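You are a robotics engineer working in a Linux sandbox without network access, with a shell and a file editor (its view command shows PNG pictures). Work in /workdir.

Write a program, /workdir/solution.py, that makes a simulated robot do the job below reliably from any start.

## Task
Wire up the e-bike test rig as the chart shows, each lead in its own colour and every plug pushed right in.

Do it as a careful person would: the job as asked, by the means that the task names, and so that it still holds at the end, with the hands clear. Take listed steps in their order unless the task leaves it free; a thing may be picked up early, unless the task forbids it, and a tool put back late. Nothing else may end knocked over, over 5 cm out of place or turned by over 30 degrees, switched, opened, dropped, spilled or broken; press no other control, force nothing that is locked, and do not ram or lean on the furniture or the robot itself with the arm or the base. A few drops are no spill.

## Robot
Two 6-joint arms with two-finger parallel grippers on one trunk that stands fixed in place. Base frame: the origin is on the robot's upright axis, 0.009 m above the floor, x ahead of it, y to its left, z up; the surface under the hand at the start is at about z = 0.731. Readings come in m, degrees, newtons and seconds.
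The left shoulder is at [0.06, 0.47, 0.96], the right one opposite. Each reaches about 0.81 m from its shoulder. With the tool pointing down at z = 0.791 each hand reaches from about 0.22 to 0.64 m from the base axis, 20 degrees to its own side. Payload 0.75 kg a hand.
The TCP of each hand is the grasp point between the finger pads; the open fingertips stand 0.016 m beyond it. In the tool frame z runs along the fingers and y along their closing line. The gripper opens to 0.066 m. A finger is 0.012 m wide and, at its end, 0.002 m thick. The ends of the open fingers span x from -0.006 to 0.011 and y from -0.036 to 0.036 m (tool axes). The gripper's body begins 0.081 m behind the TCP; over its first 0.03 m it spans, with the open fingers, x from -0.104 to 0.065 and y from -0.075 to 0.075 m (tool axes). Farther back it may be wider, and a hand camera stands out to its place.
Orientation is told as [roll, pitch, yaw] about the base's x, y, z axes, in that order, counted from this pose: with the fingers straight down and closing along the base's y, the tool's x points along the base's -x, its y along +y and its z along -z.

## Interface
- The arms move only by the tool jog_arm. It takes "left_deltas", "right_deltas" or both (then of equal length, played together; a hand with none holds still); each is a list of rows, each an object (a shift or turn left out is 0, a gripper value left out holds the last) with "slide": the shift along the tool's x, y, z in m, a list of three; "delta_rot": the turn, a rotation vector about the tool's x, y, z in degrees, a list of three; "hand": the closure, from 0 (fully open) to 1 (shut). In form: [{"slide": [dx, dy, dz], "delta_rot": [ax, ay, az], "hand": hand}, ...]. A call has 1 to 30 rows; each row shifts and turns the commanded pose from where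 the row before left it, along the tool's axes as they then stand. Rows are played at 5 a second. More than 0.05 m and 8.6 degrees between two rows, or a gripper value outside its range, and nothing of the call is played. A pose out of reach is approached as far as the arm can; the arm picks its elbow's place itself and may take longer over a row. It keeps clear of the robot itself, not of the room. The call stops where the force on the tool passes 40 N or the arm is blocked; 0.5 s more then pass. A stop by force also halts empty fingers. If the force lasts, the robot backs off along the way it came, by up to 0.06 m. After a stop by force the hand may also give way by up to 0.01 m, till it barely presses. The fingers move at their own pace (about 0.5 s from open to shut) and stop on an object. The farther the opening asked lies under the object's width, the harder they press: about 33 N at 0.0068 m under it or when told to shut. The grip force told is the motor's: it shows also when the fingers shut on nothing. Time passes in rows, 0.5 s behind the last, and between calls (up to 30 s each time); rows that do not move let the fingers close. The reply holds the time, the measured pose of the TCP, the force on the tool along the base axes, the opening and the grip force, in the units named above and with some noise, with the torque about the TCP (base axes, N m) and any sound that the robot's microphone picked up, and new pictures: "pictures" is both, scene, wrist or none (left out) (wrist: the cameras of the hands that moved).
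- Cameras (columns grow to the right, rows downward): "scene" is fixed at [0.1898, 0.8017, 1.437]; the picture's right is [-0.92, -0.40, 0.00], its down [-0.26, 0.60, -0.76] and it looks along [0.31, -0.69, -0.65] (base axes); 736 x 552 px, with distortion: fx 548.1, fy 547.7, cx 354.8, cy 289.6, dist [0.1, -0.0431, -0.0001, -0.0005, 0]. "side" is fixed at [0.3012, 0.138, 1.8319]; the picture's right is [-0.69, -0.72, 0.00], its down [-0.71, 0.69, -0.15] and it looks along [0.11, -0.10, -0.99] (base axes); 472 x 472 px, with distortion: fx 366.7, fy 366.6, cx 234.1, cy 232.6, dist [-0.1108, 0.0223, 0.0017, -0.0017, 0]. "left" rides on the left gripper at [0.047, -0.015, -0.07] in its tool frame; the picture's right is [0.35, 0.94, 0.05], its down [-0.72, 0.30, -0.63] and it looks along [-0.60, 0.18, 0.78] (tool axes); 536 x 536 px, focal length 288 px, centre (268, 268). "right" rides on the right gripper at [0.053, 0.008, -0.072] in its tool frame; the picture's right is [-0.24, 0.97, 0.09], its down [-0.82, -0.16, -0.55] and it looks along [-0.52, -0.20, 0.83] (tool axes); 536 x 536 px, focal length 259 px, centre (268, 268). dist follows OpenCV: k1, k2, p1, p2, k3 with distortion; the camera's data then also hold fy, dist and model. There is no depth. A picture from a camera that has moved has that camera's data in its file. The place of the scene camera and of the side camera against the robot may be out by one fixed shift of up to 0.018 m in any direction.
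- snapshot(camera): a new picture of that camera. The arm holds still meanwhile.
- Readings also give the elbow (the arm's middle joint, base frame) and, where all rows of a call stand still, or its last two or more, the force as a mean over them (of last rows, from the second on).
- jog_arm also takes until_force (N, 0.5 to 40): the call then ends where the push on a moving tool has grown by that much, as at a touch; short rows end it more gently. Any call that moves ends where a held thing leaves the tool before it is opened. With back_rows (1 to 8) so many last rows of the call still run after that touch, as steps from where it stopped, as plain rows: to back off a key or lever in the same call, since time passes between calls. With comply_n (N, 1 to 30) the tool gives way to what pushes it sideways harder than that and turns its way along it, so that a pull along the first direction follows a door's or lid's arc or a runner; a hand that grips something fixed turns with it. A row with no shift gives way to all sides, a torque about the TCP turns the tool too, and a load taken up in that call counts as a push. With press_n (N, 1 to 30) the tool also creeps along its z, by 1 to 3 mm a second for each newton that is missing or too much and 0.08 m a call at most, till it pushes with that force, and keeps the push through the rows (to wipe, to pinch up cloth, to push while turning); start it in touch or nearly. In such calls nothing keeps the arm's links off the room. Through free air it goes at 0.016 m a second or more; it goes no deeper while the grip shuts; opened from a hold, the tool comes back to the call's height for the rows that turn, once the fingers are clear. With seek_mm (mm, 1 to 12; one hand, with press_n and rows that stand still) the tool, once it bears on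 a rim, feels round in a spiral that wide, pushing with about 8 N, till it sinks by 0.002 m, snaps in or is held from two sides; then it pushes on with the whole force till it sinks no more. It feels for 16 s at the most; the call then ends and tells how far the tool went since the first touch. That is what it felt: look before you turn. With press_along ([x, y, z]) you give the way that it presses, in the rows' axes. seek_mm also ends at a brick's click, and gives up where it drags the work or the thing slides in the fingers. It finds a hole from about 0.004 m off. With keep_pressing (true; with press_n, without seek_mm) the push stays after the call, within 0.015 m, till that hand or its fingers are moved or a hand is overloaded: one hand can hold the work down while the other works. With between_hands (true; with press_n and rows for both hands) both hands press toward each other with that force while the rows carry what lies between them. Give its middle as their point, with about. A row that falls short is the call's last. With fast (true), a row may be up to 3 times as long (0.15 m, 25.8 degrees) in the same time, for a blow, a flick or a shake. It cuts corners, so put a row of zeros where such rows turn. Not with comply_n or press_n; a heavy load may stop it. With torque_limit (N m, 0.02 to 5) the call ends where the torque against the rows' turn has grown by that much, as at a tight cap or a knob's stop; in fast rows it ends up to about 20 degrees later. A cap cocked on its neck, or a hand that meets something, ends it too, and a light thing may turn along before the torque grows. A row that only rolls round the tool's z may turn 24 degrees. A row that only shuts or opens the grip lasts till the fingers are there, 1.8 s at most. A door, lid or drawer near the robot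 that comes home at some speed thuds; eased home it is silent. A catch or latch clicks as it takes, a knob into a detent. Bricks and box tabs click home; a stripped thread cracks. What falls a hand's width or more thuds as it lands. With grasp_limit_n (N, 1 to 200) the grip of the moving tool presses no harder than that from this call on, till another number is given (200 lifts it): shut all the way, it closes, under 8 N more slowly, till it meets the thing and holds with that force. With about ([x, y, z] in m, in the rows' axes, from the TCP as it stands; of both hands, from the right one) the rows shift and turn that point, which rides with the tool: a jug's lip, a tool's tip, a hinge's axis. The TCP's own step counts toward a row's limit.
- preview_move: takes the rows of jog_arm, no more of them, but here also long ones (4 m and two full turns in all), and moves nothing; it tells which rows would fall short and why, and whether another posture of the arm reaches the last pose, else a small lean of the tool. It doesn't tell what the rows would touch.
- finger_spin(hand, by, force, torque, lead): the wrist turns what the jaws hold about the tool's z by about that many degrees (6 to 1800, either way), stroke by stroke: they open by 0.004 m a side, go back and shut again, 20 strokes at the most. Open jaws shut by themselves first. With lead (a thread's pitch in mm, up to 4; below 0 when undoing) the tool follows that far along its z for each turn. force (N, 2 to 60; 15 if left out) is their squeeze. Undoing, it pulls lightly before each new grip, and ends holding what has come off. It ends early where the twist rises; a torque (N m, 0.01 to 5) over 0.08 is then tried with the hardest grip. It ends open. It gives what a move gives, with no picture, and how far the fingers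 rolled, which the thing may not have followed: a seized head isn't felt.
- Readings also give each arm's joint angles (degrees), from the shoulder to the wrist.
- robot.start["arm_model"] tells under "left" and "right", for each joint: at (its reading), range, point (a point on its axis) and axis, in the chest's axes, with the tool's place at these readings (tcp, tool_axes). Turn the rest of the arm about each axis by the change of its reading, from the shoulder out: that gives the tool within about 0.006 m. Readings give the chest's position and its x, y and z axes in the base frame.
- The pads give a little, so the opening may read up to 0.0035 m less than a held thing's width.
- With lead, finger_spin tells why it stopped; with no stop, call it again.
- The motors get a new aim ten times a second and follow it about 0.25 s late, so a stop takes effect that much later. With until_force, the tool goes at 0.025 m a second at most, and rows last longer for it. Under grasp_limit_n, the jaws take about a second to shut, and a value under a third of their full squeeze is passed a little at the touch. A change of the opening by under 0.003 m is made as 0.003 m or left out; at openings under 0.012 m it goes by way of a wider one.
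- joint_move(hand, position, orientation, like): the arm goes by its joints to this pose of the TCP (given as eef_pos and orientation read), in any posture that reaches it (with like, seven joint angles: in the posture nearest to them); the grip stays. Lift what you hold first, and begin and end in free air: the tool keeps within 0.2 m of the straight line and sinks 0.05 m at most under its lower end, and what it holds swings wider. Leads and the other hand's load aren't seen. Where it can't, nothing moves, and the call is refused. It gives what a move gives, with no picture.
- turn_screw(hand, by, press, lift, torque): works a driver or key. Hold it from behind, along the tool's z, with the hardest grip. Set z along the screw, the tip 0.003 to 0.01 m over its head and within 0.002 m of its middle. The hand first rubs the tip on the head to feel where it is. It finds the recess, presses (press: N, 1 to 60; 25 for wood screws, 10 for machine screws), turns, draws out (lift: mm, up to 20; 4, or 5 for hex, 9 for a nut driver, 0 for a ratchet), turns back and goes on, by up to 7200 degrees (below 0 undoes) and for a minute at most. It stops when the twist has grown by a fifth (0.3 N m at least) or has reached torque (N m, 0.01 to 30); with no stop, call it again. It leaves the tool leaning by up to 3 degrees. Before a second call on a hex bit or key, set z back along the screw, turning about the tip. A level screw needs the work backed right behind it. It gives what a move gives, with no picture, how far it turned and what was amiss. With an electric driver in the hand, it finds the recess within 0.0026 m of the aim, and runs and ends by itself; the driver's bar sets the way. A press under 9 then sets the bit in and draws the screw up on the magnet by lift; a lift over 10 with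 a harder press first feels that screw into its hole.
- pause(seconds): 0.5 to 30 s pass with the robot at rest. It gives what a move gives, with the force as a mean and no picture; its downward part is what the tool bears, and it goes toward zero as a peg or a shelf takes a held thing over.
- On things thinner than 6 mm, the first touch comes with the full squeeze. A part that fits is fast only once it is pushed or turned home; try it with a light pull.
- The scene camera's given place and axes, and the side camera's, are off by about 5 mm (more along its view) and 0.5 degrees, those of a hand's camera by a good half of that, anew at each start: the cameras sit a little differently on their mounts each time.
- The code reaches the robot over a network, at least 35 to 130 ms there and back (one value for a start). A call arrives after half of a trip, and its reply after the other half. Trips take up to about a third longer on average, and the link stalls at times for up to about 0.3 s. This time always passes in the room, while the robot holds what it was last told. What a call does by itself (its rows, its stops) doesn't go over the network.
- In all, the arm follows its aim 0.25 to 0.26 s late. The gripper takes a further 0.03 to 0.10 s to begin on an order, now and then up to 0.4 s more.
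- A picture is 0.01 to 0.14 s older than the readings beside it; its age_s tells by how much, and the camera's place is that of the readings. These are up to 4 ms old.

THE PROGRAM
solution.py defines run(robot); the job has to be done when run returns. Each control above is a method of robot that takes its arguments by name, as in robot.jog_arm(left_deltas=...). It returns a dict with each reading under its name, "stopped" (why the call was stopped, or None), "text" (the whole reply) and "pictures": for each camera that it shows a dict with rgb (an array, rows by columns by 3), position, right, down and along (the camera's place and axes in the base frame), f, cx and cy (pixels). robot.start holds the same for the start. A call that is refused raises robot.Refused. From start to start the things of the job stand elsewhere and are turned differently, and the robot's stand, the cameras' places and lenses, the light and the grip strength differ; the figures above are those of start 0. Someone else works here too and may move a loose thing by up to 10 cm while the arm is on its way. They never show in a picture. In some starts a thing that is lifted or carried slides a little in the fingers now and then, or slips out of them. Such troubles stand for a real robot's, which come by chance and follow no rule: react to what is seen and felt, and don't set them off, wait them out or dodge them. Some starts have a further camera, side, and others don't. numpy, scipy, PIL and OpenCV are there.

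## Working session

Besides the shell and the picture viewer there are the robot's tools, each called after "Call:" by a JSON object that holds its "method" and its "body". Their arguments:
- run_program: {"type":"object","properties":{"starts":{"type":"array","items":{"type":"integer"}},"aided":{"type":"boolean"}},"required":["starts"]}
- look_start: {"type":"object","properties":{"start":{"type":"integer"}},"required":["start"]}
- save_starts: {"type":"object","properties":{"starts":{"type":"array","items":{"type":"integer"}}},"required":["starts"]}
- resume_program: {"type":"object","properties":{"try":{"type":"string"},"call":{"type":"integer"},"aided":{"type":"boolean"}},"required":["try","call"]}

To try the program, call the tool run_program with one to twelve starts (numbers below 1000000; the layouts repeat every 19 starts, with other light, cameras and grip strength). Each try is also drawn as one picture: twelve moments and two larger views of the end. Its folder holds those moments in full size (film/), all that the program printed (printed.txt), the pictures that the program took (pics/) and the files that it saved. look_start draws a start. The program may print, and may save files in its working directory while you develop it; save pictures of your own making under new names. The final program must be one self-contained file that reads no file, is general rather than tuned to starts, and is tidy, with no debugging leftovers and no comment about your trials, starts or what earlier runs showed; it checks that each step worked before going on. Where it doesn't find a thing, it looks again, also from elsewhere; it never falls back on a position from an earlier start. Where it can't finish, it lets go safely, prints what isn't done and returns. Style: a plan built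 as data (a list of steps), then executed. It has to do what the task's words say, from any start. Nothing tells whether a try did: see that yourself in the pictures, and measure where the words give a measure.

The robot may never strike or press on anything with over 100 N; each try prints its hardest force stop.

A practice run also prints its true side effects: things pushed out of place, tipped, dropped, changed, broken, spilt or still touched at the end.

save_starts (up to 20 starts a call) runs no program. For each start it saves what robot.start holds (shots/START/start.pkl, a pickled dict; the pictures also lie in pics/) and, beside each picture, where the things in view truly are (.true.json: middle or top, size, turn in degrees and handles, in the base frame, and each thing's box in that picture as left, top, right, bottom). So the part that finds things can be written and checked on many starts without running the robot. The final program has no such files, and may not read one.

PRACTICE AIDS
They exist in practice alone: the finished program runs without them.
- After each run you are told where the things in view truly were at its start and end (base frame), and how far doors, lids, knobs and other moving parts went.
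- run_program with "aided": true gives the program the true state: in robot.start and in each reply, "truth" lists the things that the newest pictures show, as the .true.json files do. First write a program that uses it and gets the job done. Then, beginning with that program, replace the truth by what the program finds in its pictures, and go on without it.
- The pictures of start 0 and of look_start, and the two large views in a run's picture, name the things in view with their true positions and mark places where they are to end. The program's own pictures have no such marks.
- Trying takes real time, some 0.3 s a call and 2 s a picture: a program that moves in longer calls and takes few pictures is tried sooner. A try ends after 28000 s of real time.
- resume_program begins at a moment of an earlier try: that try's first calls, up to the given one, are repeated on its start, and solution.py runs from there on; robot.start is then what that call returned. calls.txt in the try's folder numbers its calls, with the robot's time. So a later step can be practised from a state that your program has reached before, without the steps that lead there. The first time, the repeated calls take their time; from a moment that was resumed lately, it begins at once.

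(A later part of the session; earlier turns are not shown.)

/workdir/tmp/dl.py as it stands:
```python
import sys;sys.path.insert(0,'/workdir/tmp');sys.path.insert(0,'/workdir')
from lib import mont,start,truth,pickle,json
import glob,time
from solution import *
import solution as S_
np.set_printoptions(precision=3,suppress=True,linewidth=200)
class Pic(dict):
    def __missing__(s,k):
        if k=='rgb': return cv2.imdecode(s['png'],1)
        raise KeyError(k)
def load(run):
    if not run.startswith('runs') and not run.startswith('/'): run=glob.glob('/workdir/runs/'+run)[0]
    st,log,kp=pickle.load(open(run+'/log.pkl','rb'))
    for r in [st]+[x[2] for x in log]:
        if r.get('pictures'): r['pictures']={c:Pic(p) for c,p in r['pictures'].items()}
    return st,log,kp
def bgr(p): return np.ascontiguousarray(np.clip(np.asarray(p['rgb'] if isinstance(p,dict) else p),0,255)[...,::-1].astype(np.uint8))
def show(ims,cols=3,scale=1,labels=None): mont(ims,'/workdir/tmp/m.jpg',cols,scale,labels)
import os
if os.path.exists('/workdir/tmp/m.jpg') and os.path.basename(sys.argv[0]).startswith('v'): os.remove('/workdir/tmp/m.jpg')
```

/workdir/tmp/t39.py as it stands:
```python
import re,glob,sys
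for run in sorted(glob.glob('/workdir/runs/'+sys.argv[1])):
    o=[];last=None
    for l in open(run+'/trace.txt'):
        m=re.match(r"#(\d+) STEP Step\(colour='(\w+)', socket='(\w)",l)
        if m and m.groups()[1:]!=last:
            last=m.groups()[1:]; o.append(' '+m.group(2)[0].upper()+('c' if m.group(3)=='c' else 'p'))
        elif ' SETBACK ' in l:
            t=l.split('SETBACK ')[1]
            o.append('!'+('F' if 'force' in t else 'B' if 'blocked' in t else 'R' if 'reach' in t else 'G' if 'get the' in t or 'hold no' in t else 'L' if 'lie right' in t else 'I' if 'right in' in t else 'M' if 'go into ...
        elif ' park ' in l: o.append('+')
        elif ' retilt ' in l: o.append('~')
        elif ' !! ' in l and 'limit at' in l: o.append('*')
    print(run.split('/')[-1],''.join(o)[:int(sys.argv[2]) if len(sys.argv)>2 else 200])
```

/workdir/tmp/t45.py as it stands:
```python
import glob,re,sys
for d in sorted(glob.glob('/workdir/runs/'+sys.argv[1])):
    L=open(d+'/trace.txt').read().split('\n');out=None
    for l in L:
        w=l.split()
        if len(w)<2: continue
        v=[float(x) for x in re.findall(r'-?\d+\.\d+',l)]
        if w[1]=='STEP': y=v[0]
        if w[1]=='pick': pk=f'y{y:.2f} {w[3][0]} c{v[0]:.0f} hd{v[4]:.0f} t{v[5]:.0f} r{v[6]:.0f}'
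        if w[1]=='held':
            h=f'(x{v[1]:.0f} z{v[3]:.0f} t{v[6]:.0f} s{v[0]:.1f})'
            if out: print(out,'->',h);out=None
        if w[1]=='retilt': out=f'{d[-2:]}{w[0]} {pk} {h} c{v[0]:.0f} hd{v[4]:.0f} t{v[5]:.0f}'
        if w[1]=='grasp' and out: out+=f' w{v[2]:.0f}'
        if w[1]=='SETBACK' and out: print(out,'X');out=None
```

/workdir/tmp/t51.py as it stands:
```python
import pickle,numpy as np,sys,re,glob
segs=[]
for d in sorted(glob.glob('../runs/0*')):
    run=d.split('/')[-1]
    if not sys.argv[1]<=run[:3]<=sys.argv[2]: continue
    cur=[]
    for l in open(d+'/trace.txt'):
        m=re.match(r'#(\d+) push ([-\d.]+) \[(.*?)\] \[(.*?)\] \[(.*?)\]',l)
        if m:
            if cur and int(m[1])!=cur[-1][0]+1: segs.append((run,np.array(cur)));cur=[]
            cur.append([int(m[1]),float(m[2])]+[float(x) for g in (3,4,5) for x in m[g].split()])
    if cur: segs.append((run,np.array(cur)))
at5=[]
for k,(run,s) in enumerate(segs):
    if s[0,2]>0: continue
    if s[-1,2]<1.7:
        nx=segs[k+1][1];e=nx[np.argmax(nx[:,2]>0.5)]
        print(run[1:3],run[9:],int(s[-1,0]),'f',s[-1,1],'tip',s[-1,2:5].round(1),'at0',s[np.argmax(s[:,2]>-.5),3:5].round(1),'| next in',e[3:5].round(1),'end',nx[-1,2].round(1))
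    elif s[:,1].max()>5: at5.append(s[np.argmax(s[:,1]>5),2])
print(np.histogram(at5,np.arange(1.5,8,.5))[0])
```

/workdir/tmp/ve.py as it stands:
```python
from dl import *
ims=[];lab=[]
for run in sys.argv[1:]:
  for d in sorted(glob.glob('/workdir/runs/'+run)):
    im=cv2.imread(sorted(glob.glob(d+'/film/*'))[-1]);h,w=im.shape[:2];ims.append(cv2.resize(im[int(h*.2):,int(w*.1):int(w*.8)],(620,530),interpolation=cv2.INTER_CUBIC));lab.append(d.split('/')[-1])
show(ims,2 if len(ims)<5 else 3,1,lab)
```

```bash
cd /workdir/tmp; python3 t39.py '039*' 700 | head -30; python3 t45.py '039*' | head -30; grep -c resync ../runs/039*/trace.txt; python3 t51.py 039 039 | head -30; python3 ve.py '039*' | head
```

```text
039_start1009  Rc+ Rp!L163 Oc Op Bc Bp!G356~~!R389++!L423+!G440~!L462++ Yc Yp Pp Pc Gp Gc
039_start1010  Bc+ Bp Yc Yp Rc Rp Pp Pc Oc Op Gp Gc
039_start1012  Yc Yp Pp Pc Oc Op Bc Bp!I358!I376 Gp Gc Rc+ Rp
039_start1013  Oc Op Yc Yp Pp!I246 Pc Bc Bp Gp Gc!?460!?497!G511!?593!?628!G644!?668 Rc+ Rp!I791 Gc!?831!L848+!G871!R889!I950!I1025
039_start1014  Oc Op Yc Yp Pp Pc Bc Bp Gp Gc Rc+ Rp
039_start1019  Yc Yp Bc+ Bp Rc Rp Oc Op Pp Pc Gp Gc~
039_start1021  Yc Yp Bc+ Bp Rc Rp Pp Pc Oc!L417+ Op!G481~ Gp Gc
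039_start1022  Bc+ Bp+ Yc+ Yp Pp Pc Rc!R356 Rp Oc Op Gp Gc~!R597
09#368 y-0.18 r c9 hd-130 t0 r0 (x-0 z4 t12 s0.8) c6 hd29 t31 w11 -> (x-3 z6 t19 s0.9)
09#379 y-0.18 r c9 hd-130 t0 r0 (x-3 z6 t19 s0.9) c5 hd29 t31 w11 -> (x-4 z7 t25 s0.7)
09#452 y-0.18 r c2 hd-79 t19 r9 (x3 z-5 t27 s0.6) c8 hd29 t38 w12 -> (x-4 z10 t33 s0.2)
19#547 y-0.02 l c18 hd-50 t0 r-18 (x4 z11 t-1 s0.7) c10 hd29 t38 w11 -> (x1 z14 t27 s0.8)
21#493 y-0.35 r c11 hd-13 t0 r-9 (x-2 z12 t-11 s0.7) c5 hd-29 t31 w11 -> (x-0 z10 t24 s0.9)
22#587 y-0.02 r c6 hd6 t12 r9 (x-1 z8 t11 s0.8) c6 hd29 t31 w11 -> (x-3 z9 t28 s0.9)
../runs/039_start1009/trace.txt:0
../runs/039_start1010/trace.txt:1
../runs/039_start1012/trace.txt:0
../runs/039_start1013/trace.txt:1
../runs/039_start1014/trace.txt:0
../runs/039_start1019/trace.txt:0
../runs/039_start1021/trace.txt:1
../runs/039_start1022/trace.txt:2
39 1009 119 f 0.0 tip [ 0.4 -0.1 -1.4] at0 [-0.1  0.6] | next in [ 0.2 -3.3] end 0.5
39 1009 146 f 0.0 tip [ 0.5 -0.  -3.2] at0 [ 0.  -1.4] | next in [0.  1.7] end -7.3
39 1009 162 f 0.0 tip [-7.3  1.8  0.1] at0 [0.  1.7] | next in [-0.2  1. ] end 10.2
39 1014 50 f 0.0 tip [-4.4  0.5  1. ] at0 [-0.2 -0. ] | next in [-0.1 -2.4] end 10.6
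39 1021 362 f 7.2 tip [ 1.5  1.  -0.7] at0 [-0.2  0.8] | next in [-0.3 -2. ] end 10.1
[ 4 19 26 19 12  9  6  1  0  1  0  0]
```

View /workdir/tmp/m.jpg

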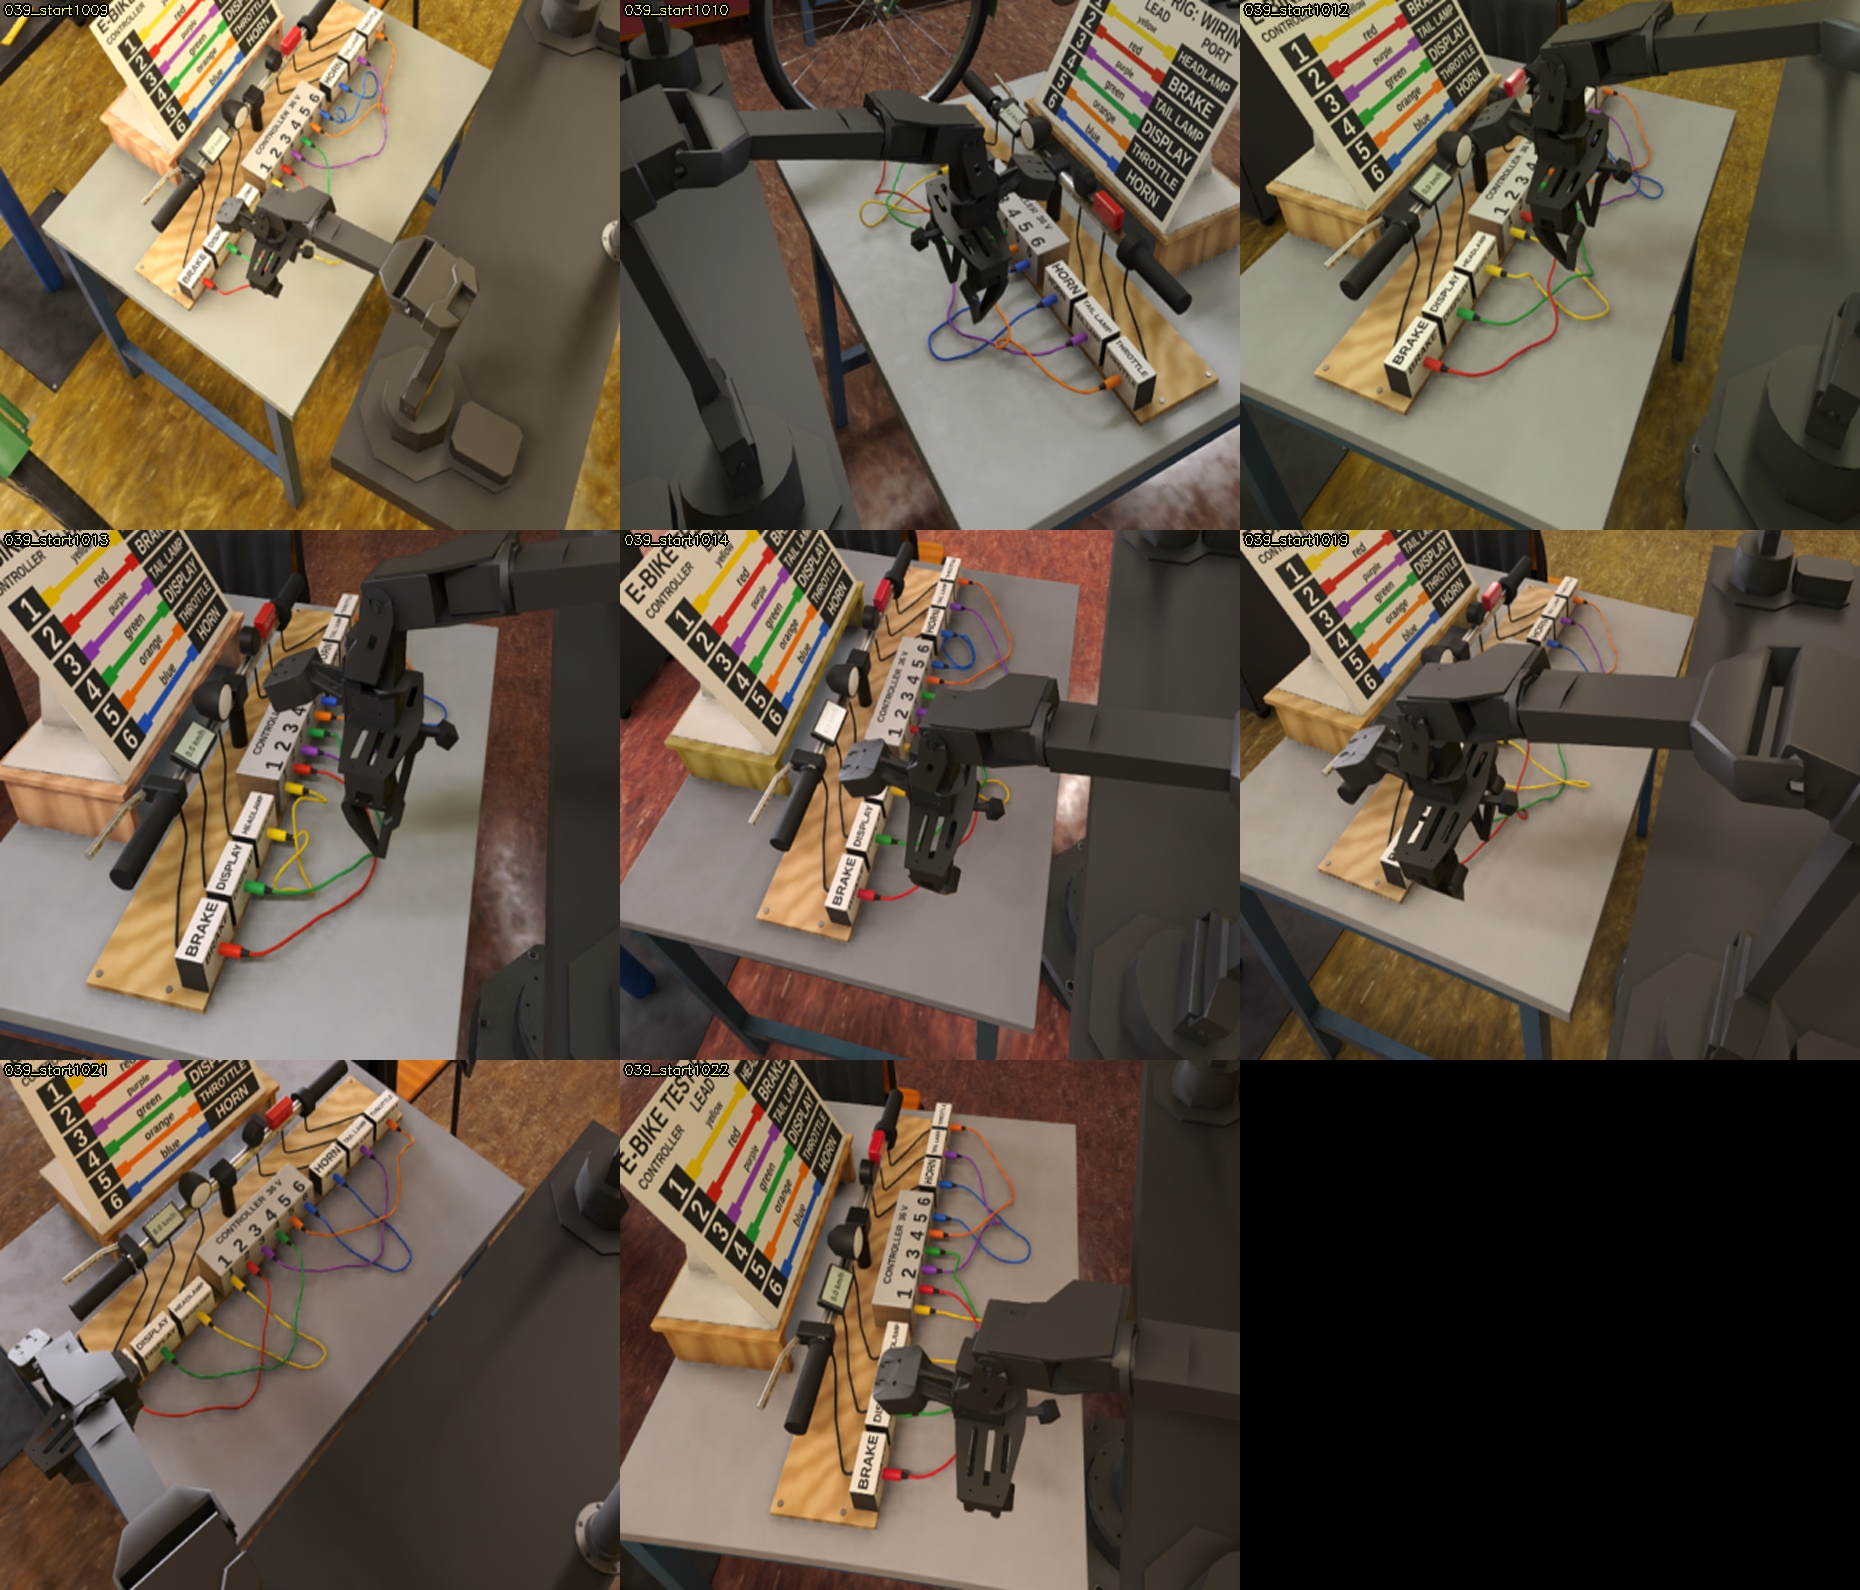

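```bash
cd /workdir && cat src/60_cell.py src/70_pick.py
```

```text
# -------------------------------------------------------- moving and looking

STILL = {"slide": [0, 0, 0]}
CARRY_Z = 0.032
TRUNK_FRONT = 0.205  # in the base frame


class Setback(Exception):
    """Something did not work this time."""


class Snag(Setback):
    """The hand was held up on its way."""


def closure(opening):
    return float(np.clip(1 - opening / FULL_OPENING, 0, 1))


@lru_cache(64)
def hand_points(opening):
    """Points on the hand in tool axes: the fingers' edges, then the gripper's body and camera."""
    fingers = [(0.001 + edge * (0.007 + 0.25 * back), side * (opening / 2 + outer * (0.002 + 0.41 * back)),
                FINGERTIP - back)
               for back in np.linspace(0, 0.097, 13) for edge in (-1, 1) for side in (-1, 1) for outer in (0, 1)]
    body = list(product(np.linspace(-0.104, 0.065, 9), (-0.03, -0.01, 0.01, 0.03), (-0.081, -0.125)))
    camera = list(product((0.035, 0.075), (-0.035, 0.035), (-0.07, -0.1)))
    return np.array(fingers), np.array(body + camera)


def from_trunk(arm, tool):
    return (arm.rig @ tool)(hand_points(0)[1])[:, 0].min() - TRUNK_FRONT


def clearance(arm, tool, opening, filled=()):
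    """How far the hand is from the rig, from plugs in these sockets and, with its body, from table and trunk."""
    fingers, body = (tool(points) for points in hand_points(opening))
    x, y, z = np.vstack([fingers, body]).T
    gaps = [np.maximum(front - x, z - top) for front, top in RIG_STEPS]
    gaps += [np.max([-0.045 - x, np.abs(y - socket) - 0.008, z - 0.008], axis=0) for socket in filled]
    return min(np.min(gaps), body[:, 2].min() - TABLE_Z - 0.012, from_trunk(arm, tool))


def straight_path(arm, poses):
    """Postures along straight lines through the poses."""
    path = [arm.q]
    for pose in poses:
        q = arm.joints_for(pose, path[-1])
        if arm.linkage.room(q) < 0:
            raise Setback(f"the {arm.side} arm cannot reach there")
        path.extend(arm.linkage.route(path[-1], q)[1:])


class Cell:
    """The robot at the rig. Poses are those of the hand's TCP in the rig frame."""

    def __init__(self, robot):
        self.robot = robot
        self.arms = [Arm(robot.start, side) for side in ("left", "right")]
        self.marks = []
        self.filled = {}  # for the y of each socket that holds a plug, its colour
        self.snap, self.latched = False, set()  # whether a snap has been heard; the sockets that gave one
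        self.leads = np.full(GRID.shape[:2], -1)  # the lead colour last seen at each point of the table
        self.hints = {}  # for each colour, the y at which to look first for its plugs
        self.picks = []  # the step and the choice of every pick so far
        self.troubles = {}  # for each step of the plan, its last setback

    def anchors(self, colour):
        """Where the lead's cord leaves those of its plugs that are in sockets, as seen from above."""
        return [np.array([-0.045, y, LYING_Z]) for y in self.filled if self.filled[y] == colour]

    def note(self, reply):
        for arm in self.arms:
            arm.read(reply)
        self.snap |= "snap" in str(reply.get("heard"))
        return reply

    def resync(self, arm):
        """Make the arm's command known again, by ordering it outright to where it stands."""
        pose = arm.at_ease()
        angles = Rotation.from_matrix(pose.R @ FINGERS_DOWN).as_euler("xyz", degrees=True)
        with suppress(self.robot.Refused):
            self.note(self.robot.joint_move(hand=arm.side, position=pose.p.tolist(), orientation=angles.tolist(),
                                            like=np.insert(arm.q * arm.linkage.sense / DEG, 2, 0).tolist()))
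            arm.command, arm.astray = pose, False

    def play(self, arm, rows, look=False, **options):
        """Play the arm's rows. Returns the last reply."""
        for first in range(0, len(rows), 30):
            options[arm.side + "_deltas"] = rows[first:first + 30]
            options["pictures"] = "wrist" if look and first + 30 >= len(rows) else "none"
            reply = self.note(self.robot.jog_arm(**options))
            if reply["stopped"] or "out of reach" in reply["text"]:
                arm.command, arm.astray = arm.reading if reply["stopped"] else arm.at_ease(), True
                raise Snag(f"a move was cut short ({reply['stopped'] or 'out of reach'})")
        return reply

    def follow(self, arm, path, pace=1.0, opening=None, look=False):
        """Take the arm through the postures in free air; with look, return the view from the last."""
        swings = np.abs(np.diff(path, axis=0)).max(axis=1) / (11 * DEG) + 1e-9
        rows = arm.rows(arm.commands(path), pace, swings) + [STILL] * (2 if look else 1)
        if opening is not None:
            rows.insert(0, {"hand": closure(opening)})
        reply = self.play(arm, rows, look, fast=pace > 1)
        miss = np.linalg.norm(arm.tool.p - arm.tool_at(path[-1]).p)
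        if miss > 0.04 or np.abs(arm.q - path[-1]).max() > 45 * DEG:
            arm.command, arm.astray = arm.at_ease(), True
            self.resync(arm)
            raise Snag(f"the {arm.side} arm did not follow")
        arm.learn_slack(path)
        return self.view(arm, reply) if look else None

    def move(self, arm, *poses, **manner):
        """Take the hand straight through poses that are close by."""
        return self.follow(arm, straight_path(arm, poses), **manner)

    def view(self, arm, reply, learn=True):
        view = View(reply["pictures"][arm.side], arm.tool @ arm.seat, arm.seat, arm.palette)
        if self.marks:
            view.agree = arm.calibrate(view, self.marks, learn=learn)
            arm.palette.learn(view)
            view.rgb /= arm.palette.white
        keep(arm.side, (view.pose.p, view.pose.R)); keep("looks", (arm.seat.p, arm.seat.R, arm.palette.white, arm.palette.hues))
        return view

    def fly(self, arm, q, pace=2.0, tries=3, **manner):
        """Take the hand to a posture by a way that keeps clear of the table and the rig.

        From one low place to another a plug goes in an arch, so that its cord passes over the others.
        """
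        if arm.tool.p[2] < CARRY_Z - 0.005:
            lift = (CARRY_Z + 0.012 - arm.tool.p[2]) * Z - min(from_trunk(arm, arm.tool), 0) * X
            self.move(arm, arm.tool.shifted(lift), pace=0.5)
        if arm.astray:
            self.resync(arm)
        start, end = arm.tool.p, arm.tool_at(q).p
        usual = min(0.5 * apart(start, end), 0.1) if arm.held and max(start[2], end[2]) < 0.1 else 0
        path = max((arm.linkage.route(arm.q, q, arch) for arch in (usual, 0.03, 0.07, 0.14)),
                   key=lambda path: min(0.015, *(clearance(arm, arm.tool_at(q), arm.width, self.filled)
                                                 for q in path)))
        try:
            return self.follow(arm, path, pace, **manner)
        except Setback:
            if tries > 1 and abs(arm.q[4]) < 8 * DEG:  # the wrist has stuck where it is straight
                return self.fly(arm, q, 0.9 * pace, tries - 1, **manner)
            raise

    def rest(self, arm):
        """Let the hand wait high up in front of its own shoulder."""
        pose = Pose(arm.linkage.shoulder + (0.3, -0.04 * arm.sign, 0.02), FINGERS_DOWN)
        if np.linalg.norm(arm.reading.p - pose.p) > 0.05:
            self.fly(arm, arm.linkage.inverse(pose))

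    def travel(self, arm, choice, **manner):
        """Fly to the chosen posture, with the other hand out of the way."""
        if choice.cost == np.inf:
            raise Setback(f"the {arm.side} arm cannot reach there")
        self.rest(self.arms[arm is self.arms[0]])
        return self.fly(arm, choice.q, **manner)

    def look_at(self, target, ray, distance, headings, arms=None, inward=12 * DEG):
        """Look at the target along about this ray, with the arm that does so most easily.

        The line of sight leans inward from the fingers' direction, towards their tips.
        """
        def choices(distance):
            sight = about(Y, -inward) @ Z
            for heading, tilt, roll in product(headings, range(-70, 51, 10), (-30, -15, 0, 15, 30)):
                R = attitude(heading * DEG, tilt * DEG, roll * DEG)
                askew = np.arccos(min(R @ sight @ unit(np.array(ray)), 1)) / DEG
                for arm in (arms or self.arms) if askew < 40 else ():
                    pose = Pose(target - R @ (distance * sight + arm.seat.p), R)
                    q = arm.joints_for(pose)
                    if clearance(arm, pose, FULL_OPENING) > 0.035:
                        cost = 0.4 * arm.linkage.strain(q) + (askew / 12) ** 2 + 0.3 * np.abs(q - arm.q).max()
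                        yield Choice(cost, q, arm)

        for stretch in (1, 1.3, 1.7):
            best = cheapest(choices(stretch * distance))
            if best.cost < np.inf:
                return self.travel(best.what, best, look=True, opening=FULL_OPENING)
        raise Setback("no hand can look there")


# -------------------------------------------------------------------- survey

def find_rig(cell):
    """Find the rig with one hand's camera, and give both arms that first idea of its place."""
    for y, tilt, arm in product((0.17, 0.31, 0.05, 0.45), (-42, -30), cell.arms):
        pose = Pose((0.36, y * arm.sign, 0.94), attitude(np.pi, tilt * DEG))
        view = cell.travel(arm, cheapest(arm.postures(pose)), look=True)
        rig, agree = spot_rig(view)
        trace("spot", arm.side, agree)
        if agree >= 17:
            for each in cell.arms:
                each.rig = Pose(rig.p, about(Z, rotvec(rig.R)[2]))
            cell.marks = controller_marks() + socket_marks()
            arm.calibrate(view, cell.marks, guess=rig.inv() @ view.pose)
            return
    raise Setback("the rig was not found")


def read_labels(cell):
    """The names on the port blocks, from left to right."""
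    fixed, legend = controller_marks() + socket_marks(), Legend(PORT_NAMES)
    cell.marks = fixed + [mark for name, y in product(PORT_NAMES, BLOCK_Y)
                          for mark in label_marks(name, y, len(name))]
    for y, distance in ((0.2, 0.3), (0.26, 0.24), (0.14, 0.34)):
        for side in (1, -1):
            with suppress(Setback):
                view = cell.look_at((0, y * side, 0.01), (1, 0, -1), distance, [180])
                if view.agree:
                    legend.add(label_scores(view))
        trace("labels", legend.reading(), np.sort(legend.scores)[:, -2:])
        if legend.reading():
            cell.marks = fixed + [mark for name, y in zip(legend.reading(), BLOCK_Y)
                                  for mark in label_marks(name, y, 2)]
            return legend.reading()
    raise Setback("the port labels could not be read")


def read_chart(cell):
    """The lead colour and the port name for each of the controller's sockets."""
    legends = Legend(COLOURS), Legend(PORT_NAMES)
    for y, up in ((0.02, 0.02), (0.02, -0.05), (0.02, 0.08), (-0.08, 0), (0.12, 0), (-0.08, 0.08), (0.12, -0.08)):
        with suppress(Setback):
            view = cell.look_at(CHART_MIDDLE + y * Y + up * CHART_UP, (1, 0, -0.35), 0.48, [165, 180, 195])
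            for legend, scores in zip(legends, chart_scores(view)):
                legend.add(scores)
                trace("chart", legend.reading(), np.sort(legend.scores)[:, -2:])
        if all(legend.reading() for legend in legends):
            return list(zip(*(legend.reading() for legend in legends)))
    raise Setback("the chart could not be read")


def tune(cell, arm):
    """Look at the rig with the hand turned several ways, to learn how its camera truly sits."""
    y = np.clip(arm.rig.inv()(arm.linkage.shoulder)[1] * arm.sign - 0.3, 0.22, 0.33) * arm.sign
    for distance, headings in ((0.3, [160, 180, 200]), (0.19, [-90, -60, 60, 90]), (0.19, [-20, 0, 20])):
        with suppress(Setback):
            cell.look_at((0, y, 0.01), (0.5, 0, -1), distance, headings, [arm])


def loose_plugs(cell, view):
    """The plugs that lie loose in this view. Also notes where the leads run."""
    top, shown = top_view(view)
    names = np.where(shown, view.palette.names(top), -1)
    cell.leads = np.where(shown & past_fingers(view, GRID) | (names >= 0), names, cell.leads)
    plugs = [plug for plug in lying_plugs(view, names, top.max(axis=2))
             if all(apart(view.on_level(view.project(plug.middle), 0), plugged(colour, y).middle) > 0.018
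                    for y, colour in cell.filled.items() if colour == plug.colour)]
    trace("loose", *[f"{p.colour}({p.middle[0]*1e3:.0f},{p.middle[1]*1e3:.0f},{p.middle[2]*1e3:.1f},{p.heading/DEG:.0f},{p.axis[2]/DEG:.0f},{p.share*100:.0f}%)" for p in plugs])
    keep("loose", [tuple(p) for p in plugs])
    return plugs


def look_at_table(cell, y, x=-0.135, ray=-Z, distance=0.34):
    return loose_plugs(cell, cell.look_at((x, y, TABLE_Z), ray, distance, (-20, 0, 20, 160, 180, 200), inward=22 * DEG))


def cord_ends(cell, colour):
    """Where the lead was last seen to end, away from its socket: guesses at a plug that cannot be made out."""
    points = GRID[(cell.leads == COLOURS.index(colour)) & OPEN_TABLE]
    points = points[::1 + len(points) // 600]
    ends = []
    for point in points:
        near = points[apart(points, point) < 0.04]
        if len(near) > len(points) / 25 and all(apart(point, anchor) > 0.06 for anchor in cell.anchors(colour)):
            ends.append((point, point - near.mean(axis=0)))
    plugs = []
    for point, outward in sorted(ends, key=lambda end: -np.linalg.norm(end[1])):
        if np.linalg.norm(outward) > 0.012 and all(apart(point, plug.middle) > 0.03 for plug in plugs):
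            plugs.append(Plug(colour, point - 0.005 * unit(outward), unit(outward)))
    return plugs


def find_plugs(cell, colour):
    """Look for the lead's loose plugs, first where they are likely to be, then from elsewhere."""
    hint = np.clip(cell.hints.get(colour, 0), -0.32, 0.32)
    places = sorted((hint, -0.3, -0.1, 0.1, 0.3), key=lambda y: abs(y - hint) + (0 < abs(y - hint) < 0.08))
    count, plugs = 2 - len(cell.anchors(colour)), []
    cell.leads[cell.leads == COLOURS.index(colour)] = -1
    for sight in ((-0.135, 0.1 * X - Z, 0.34), (-0.12, 0.45 * X - Z, 0.25), (-0.23, -0.2 * X - Z, 0.28)):
        for y in places:
            with suppress(Setback):
                seen = look_at_table(cell, y, *sight)
                plugs = distinct(plugs + [plug for plug in seen if plug.colour == colour])[:count]
            if sum(plug.share > 0.7 for plug in plugs) == count:
                break
        if plugs:
            return plugs
    plugs = cord_ends(cell, colour)[:1]
    if not plugs:
        raise Setback(f"no loose {colour} plug was found")
    return plugs


# ------------------------------------------------------------------ picking up

# How to take a lying plug: the hand's lean, the fingers' place along the body and their opening.
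Grip = namedtuple("Grip", "tilt roll along opening", defaults=(25 * DEG, 0, -0.003, 0.024))
HOVER_OPENING = 0.036
SOFT_SQUEEZE, FULL_SQUEEZE = 5, 200  # limits in newtons
LEG = 0.19  # left to itself a lead lies in a U; this is the length of each leg
CORD_ALONG = -0.02  # a grip farther back than this takes the plug by its cord


def grip_pose(plug, grip):
    """The hand round the lying plug, with its lowest fingertip on the table."""
    R = attitude(plug.heading, grip.tilt + np.arcsin(plug.axis[2]), grip.roll)
    radius = BODY_RADIUS if grip.along > CORD_ALONG else CORD_RADIUS
    overlap = (BODY_RADIUS - np.abs(R[2, :2]) @ (0.007, radius)) / -R[2, 2]
    middle = plug.middle - np.clip(plug.middle[2] - LYING_Z, -0.003, 0.003) * Z
    return Pose(middle + grip.along * plug.axis - R @ (0.001, 0, FINGERTIP - overlap), R)


def in_hand(plug, grip):
    return plug.moved(grip_pose(plug, grip).inv())


def tightness(room):
    return (max(0.008 - room, 0) / 0.003) ** 2


def descents(cell, arm, pose, plug, opening):
    """The postures from which the hand can be lowered to this pose at a plug on the table."""
    hover = pose.shifted(0.07 * Z - 0.03 * direction(plug.heading))
    for strain, q, _ in arm.postures(pose, hover):
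        room = min(clearance(arm, pose, opening, cell.filled), clearance(arm, hover, HOVER_OPENING, cell.filled))
        if room > 0:
            yield Choice(strain + tightness(room), q)


def straightened(cell, plug, grip):
    """The plug as it would lie if its cord ran straight to it from where this grip takes hold."""
    if grip.along > CORD_ALONG:
        return plug
    cord = cv2.GaussianBlur(0.7 * (cell.leads == COLOURS.index(plug.colour)) + 0.3 * (cell.leads >= 0), (0, 0), 1.5)
    point, heading = plug.middle + CORD_ALONG * plug.axis, plug.heading
    point[2], bends = LYING_Z, np.linspace(-0.7, 0.7, 21)
    for _ in range(round((CORD_ALONG - grip.along) / 0.01)):
        probes = point - direction(heading + bends)[:, None] * np.linspace(0.005, 0.025, 9)[:, None]
        heading += bends[np.argmax(on_grid(cord, probes).mean(axis=1) - 0.1 * bends ** 2)]
        point = point - 0.01 * direction(heading)
    return Plug(plug.colour, point - grip.along * direction(heading), direction(heading))


def crowding(cell, plug, grip):
    """The cost of the leads that lie where the fingers come down for this grip, or worse, on what they take."""
    offsets = GRID[cell.leads >= 0] - plug.middle
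    ahead, aside = offsets @ direction(plug.heading), np.abs(offsets @ direction(plug.heading + np.pi / 2))
    own = (cell.leads[cell.leads >= 0] == COLOURS.index(plug.colour)) & (aside < BODY_RADIUS + 0.0025)
    under = (np.abs(ahead - grip.along - 0.002) < 0.009) & (aside < grip.opening / 2 + 0.004)
    return np.where(aside < 0.005, 24, 6)[under & ~own].sum() * (GRID_STEP / 0.01) ** 2


def free_grip(cell, arm, plug, grip):
    """The grip with the fingers placed where the leads are least in their way."""
    def cost(other):
        room = clearance(arm, grip_pose(plug, other), other.opening, cell.filled)
        return (crowding(cell, plug, other) + tightness(room)
                + ((other.along - grip.along) / 0.005) ** 2 + 0.055 / other.opening)

    openings = [min(grip.opening, 0.02), grip.opening]
    openings += [0.03] * int(abs(grip.roll) < 12 * DEG) + [0.04, 0.055] * int(grip.along < CORD_ALONG and not grip.roll)
    return min((grip._replace(along=grip.along + shift, opening=opening)
                for shift, opening in product((-0.005, -0.0025, 0, 0.0025), openings)), key=cost)


def grips_plug(arm):
    return 0.009 < arm.width < 0.0145


def see_held(arm, view, trust=1.0):
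    """Find the held plug in the hand's view. Returns it in the rig frame.

    One view tells its distance and pitch only roughly; a small change of these is trusted by this much.
    """
    def edges(_, plug):
        points, normals = upper_edges(view, plug)
        camera_side = view.tool.R[:, 1] * np.sign(arm.seat.p[1])
        shown = ((points - plug.middle) @ camera_side < 0.0045) | past_fingers(view, points)
        return points[shown], normals[shown]

    if not grips_plug(arm):
        raise Setback("the fingers hold no plug")
    known = arm.held._replace(axis=unit(arm.held.axis * (1, 0, 1)))
    seen = clearest(fit_plug(view, known.shifted(slip * known.axis).moved(view.tool),
                             (0.004, 0.002, 0.003, 0.006, 0.2), 0.003, edges)
                    for slip in (0, -0.004, 0.004, -0.008, 0.008)).moved(view.tool.inv())
    trace("held", seen.share, seen.middle * 1e3, seen.axis / DEG, "tip", seen.moved(view.tool).tip * 1e3, seen.moved(view.tool).axis[1:] / DEG, "w", arm.width * 1e3)
    keep("plug", tuple(seen.moved(view.tool)))
    if seen.share < 0.52:
        raise Setback("the plug does not lie right in the fingers")
    if seen.axis @ known.axis > np.cos(12 * DEG) and np.linalg.norm(seen.middle - known.middle) < 0.006:
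        ray = unit(seen.middle - arm.seat.p)
        seen = Plug(seen.colour, seen.middle + (1 - trust) * ray * ((known.middle - seen.middle) @ ray),
                    unit(seen.axis + (1 - trust) * (known.axis - seen.axis)))
    arm.held = seen
    return seen.moved(view.tool)


def entangled(view, plug):
    """Whether another lead runs over the held plug's body."""
    names = view.palette.names(view.colours(plug.middle + np.outer(np.linspace(-0.014, 0.014, 28), plug.axis)))
    return np.mean((names >= 0) & (names != COLOURS.index(plug.colour))) > 0.14


def ease_off(cell, arm):
    """Take the push off the hand."""
    with suppress(Setback):
        cell.play(arm, arm.rows([arm.at_ease()], 0.25))
    if np.linalg.norm(arm.force[:2]) > 9:
        trace("resync", arm.force)
        cell.resync(arm)


def let_go(cell, arm):
    ease_off(cell, arm)
    arm.held = None
    cell.play(arm, [{"hand": closure(Grip().opening)}], grasp_limit_n=FULL_SQUEEZE)


def settle(cell, arm, pose, free):
    """Set the fingertips gently down on the table in this pose; in the air the upward force reads as free."""
    for rise in (0.004, 0, -0.003, -0.006, -0.009, -0.012):
        path = straight_path(arm, [pose.shifted(rise * Z)])
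        cell.play(arm, arm.rows(arm.commands(path), 0.15) + [STILL])
        trace("lower", arm.tool.minus(pose) * MMDEG, arm.force)
        if arm.force[2] > free + 7 or rise < 0 and arm.tool.p[2] < pose.p[2] - rise / 2:
            break
    if arm.force[2] > free + 12:
        ease_off(cell, arm)


def lower(cell, arm, pose, **manner):
    """Bring the hand down onto the table from above. Returns how the upward force reads in the air."""
    cell.move(arm, pose.shifted(0.05 * Z), pose.shifted(0.018 * Z), pace=0.4, **manner)
    free = arm.force[2]
    settle(cell, arm, pose, free)
    return free


def take(cell, arm, plug, grip):
    """Close the fingers on the plug or its cord, and lift it. Returns the view of it."""
    arm.held, pose = in_hand(plug, grip), grip_pose(plug, grip)
    cell.play(arm, [{"hand": 1}, STILL], grasp_limit_n=FULL_SQUEEZE)
    trace("grasp", grip.along * 1e3, grip.opening * 1e3, arm.width * 1e3)
    by_cord = grip.along < CORD_ALONG
    if not (arm.width > 0.001 if by_cord else grips_plug(arm)):
        raise Setback("the fingers did not get the lead")
    back = -direction(plug.heading)
    drawn = pose.shifted(0.008 * Z + 0.025 * back)
    buried = not by_cord and crowding(cell, plug, Grip(along=BODY_LENGTH / 2, opening=0)) > 6
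    way = [drawn] if buried and clearance(arm, drawn, arm.width, cell.filled) > 0.003 else []
    return cell.move(arm, *way, pose.shifted((CARRY_Z - plug.middle[2]) * Z + 0.02 * back), pace=0.3, look=True)


def pick_up(cell, arm, plug, grip):
    """Take up a lying plug with about this grip. Returns the view of it in the fingers."""
    arm.taken = straightened(cell, plug, grip)
    grip = free_grip(cell, arm, arm.taken, grip)
    lower(cell, arm, grip_pose(arm.taken, grip), opening=grip.opening)
    return take(cell, arm, arm.taken, grip)


def laying_pose(held, spot, roll=0.0):
    """The hand's pose that puts the held plug where the spot plug is."""
    R = attitude(0, np.arctan2(held.axis[2], held.axis[0]))
    R = about(Z, spot.heading) @ about(X, roll) @ turn(np.cross(R @ held.axis, X)) @ R
    return Pose(spot.middle - R @ held.middle, R)
```

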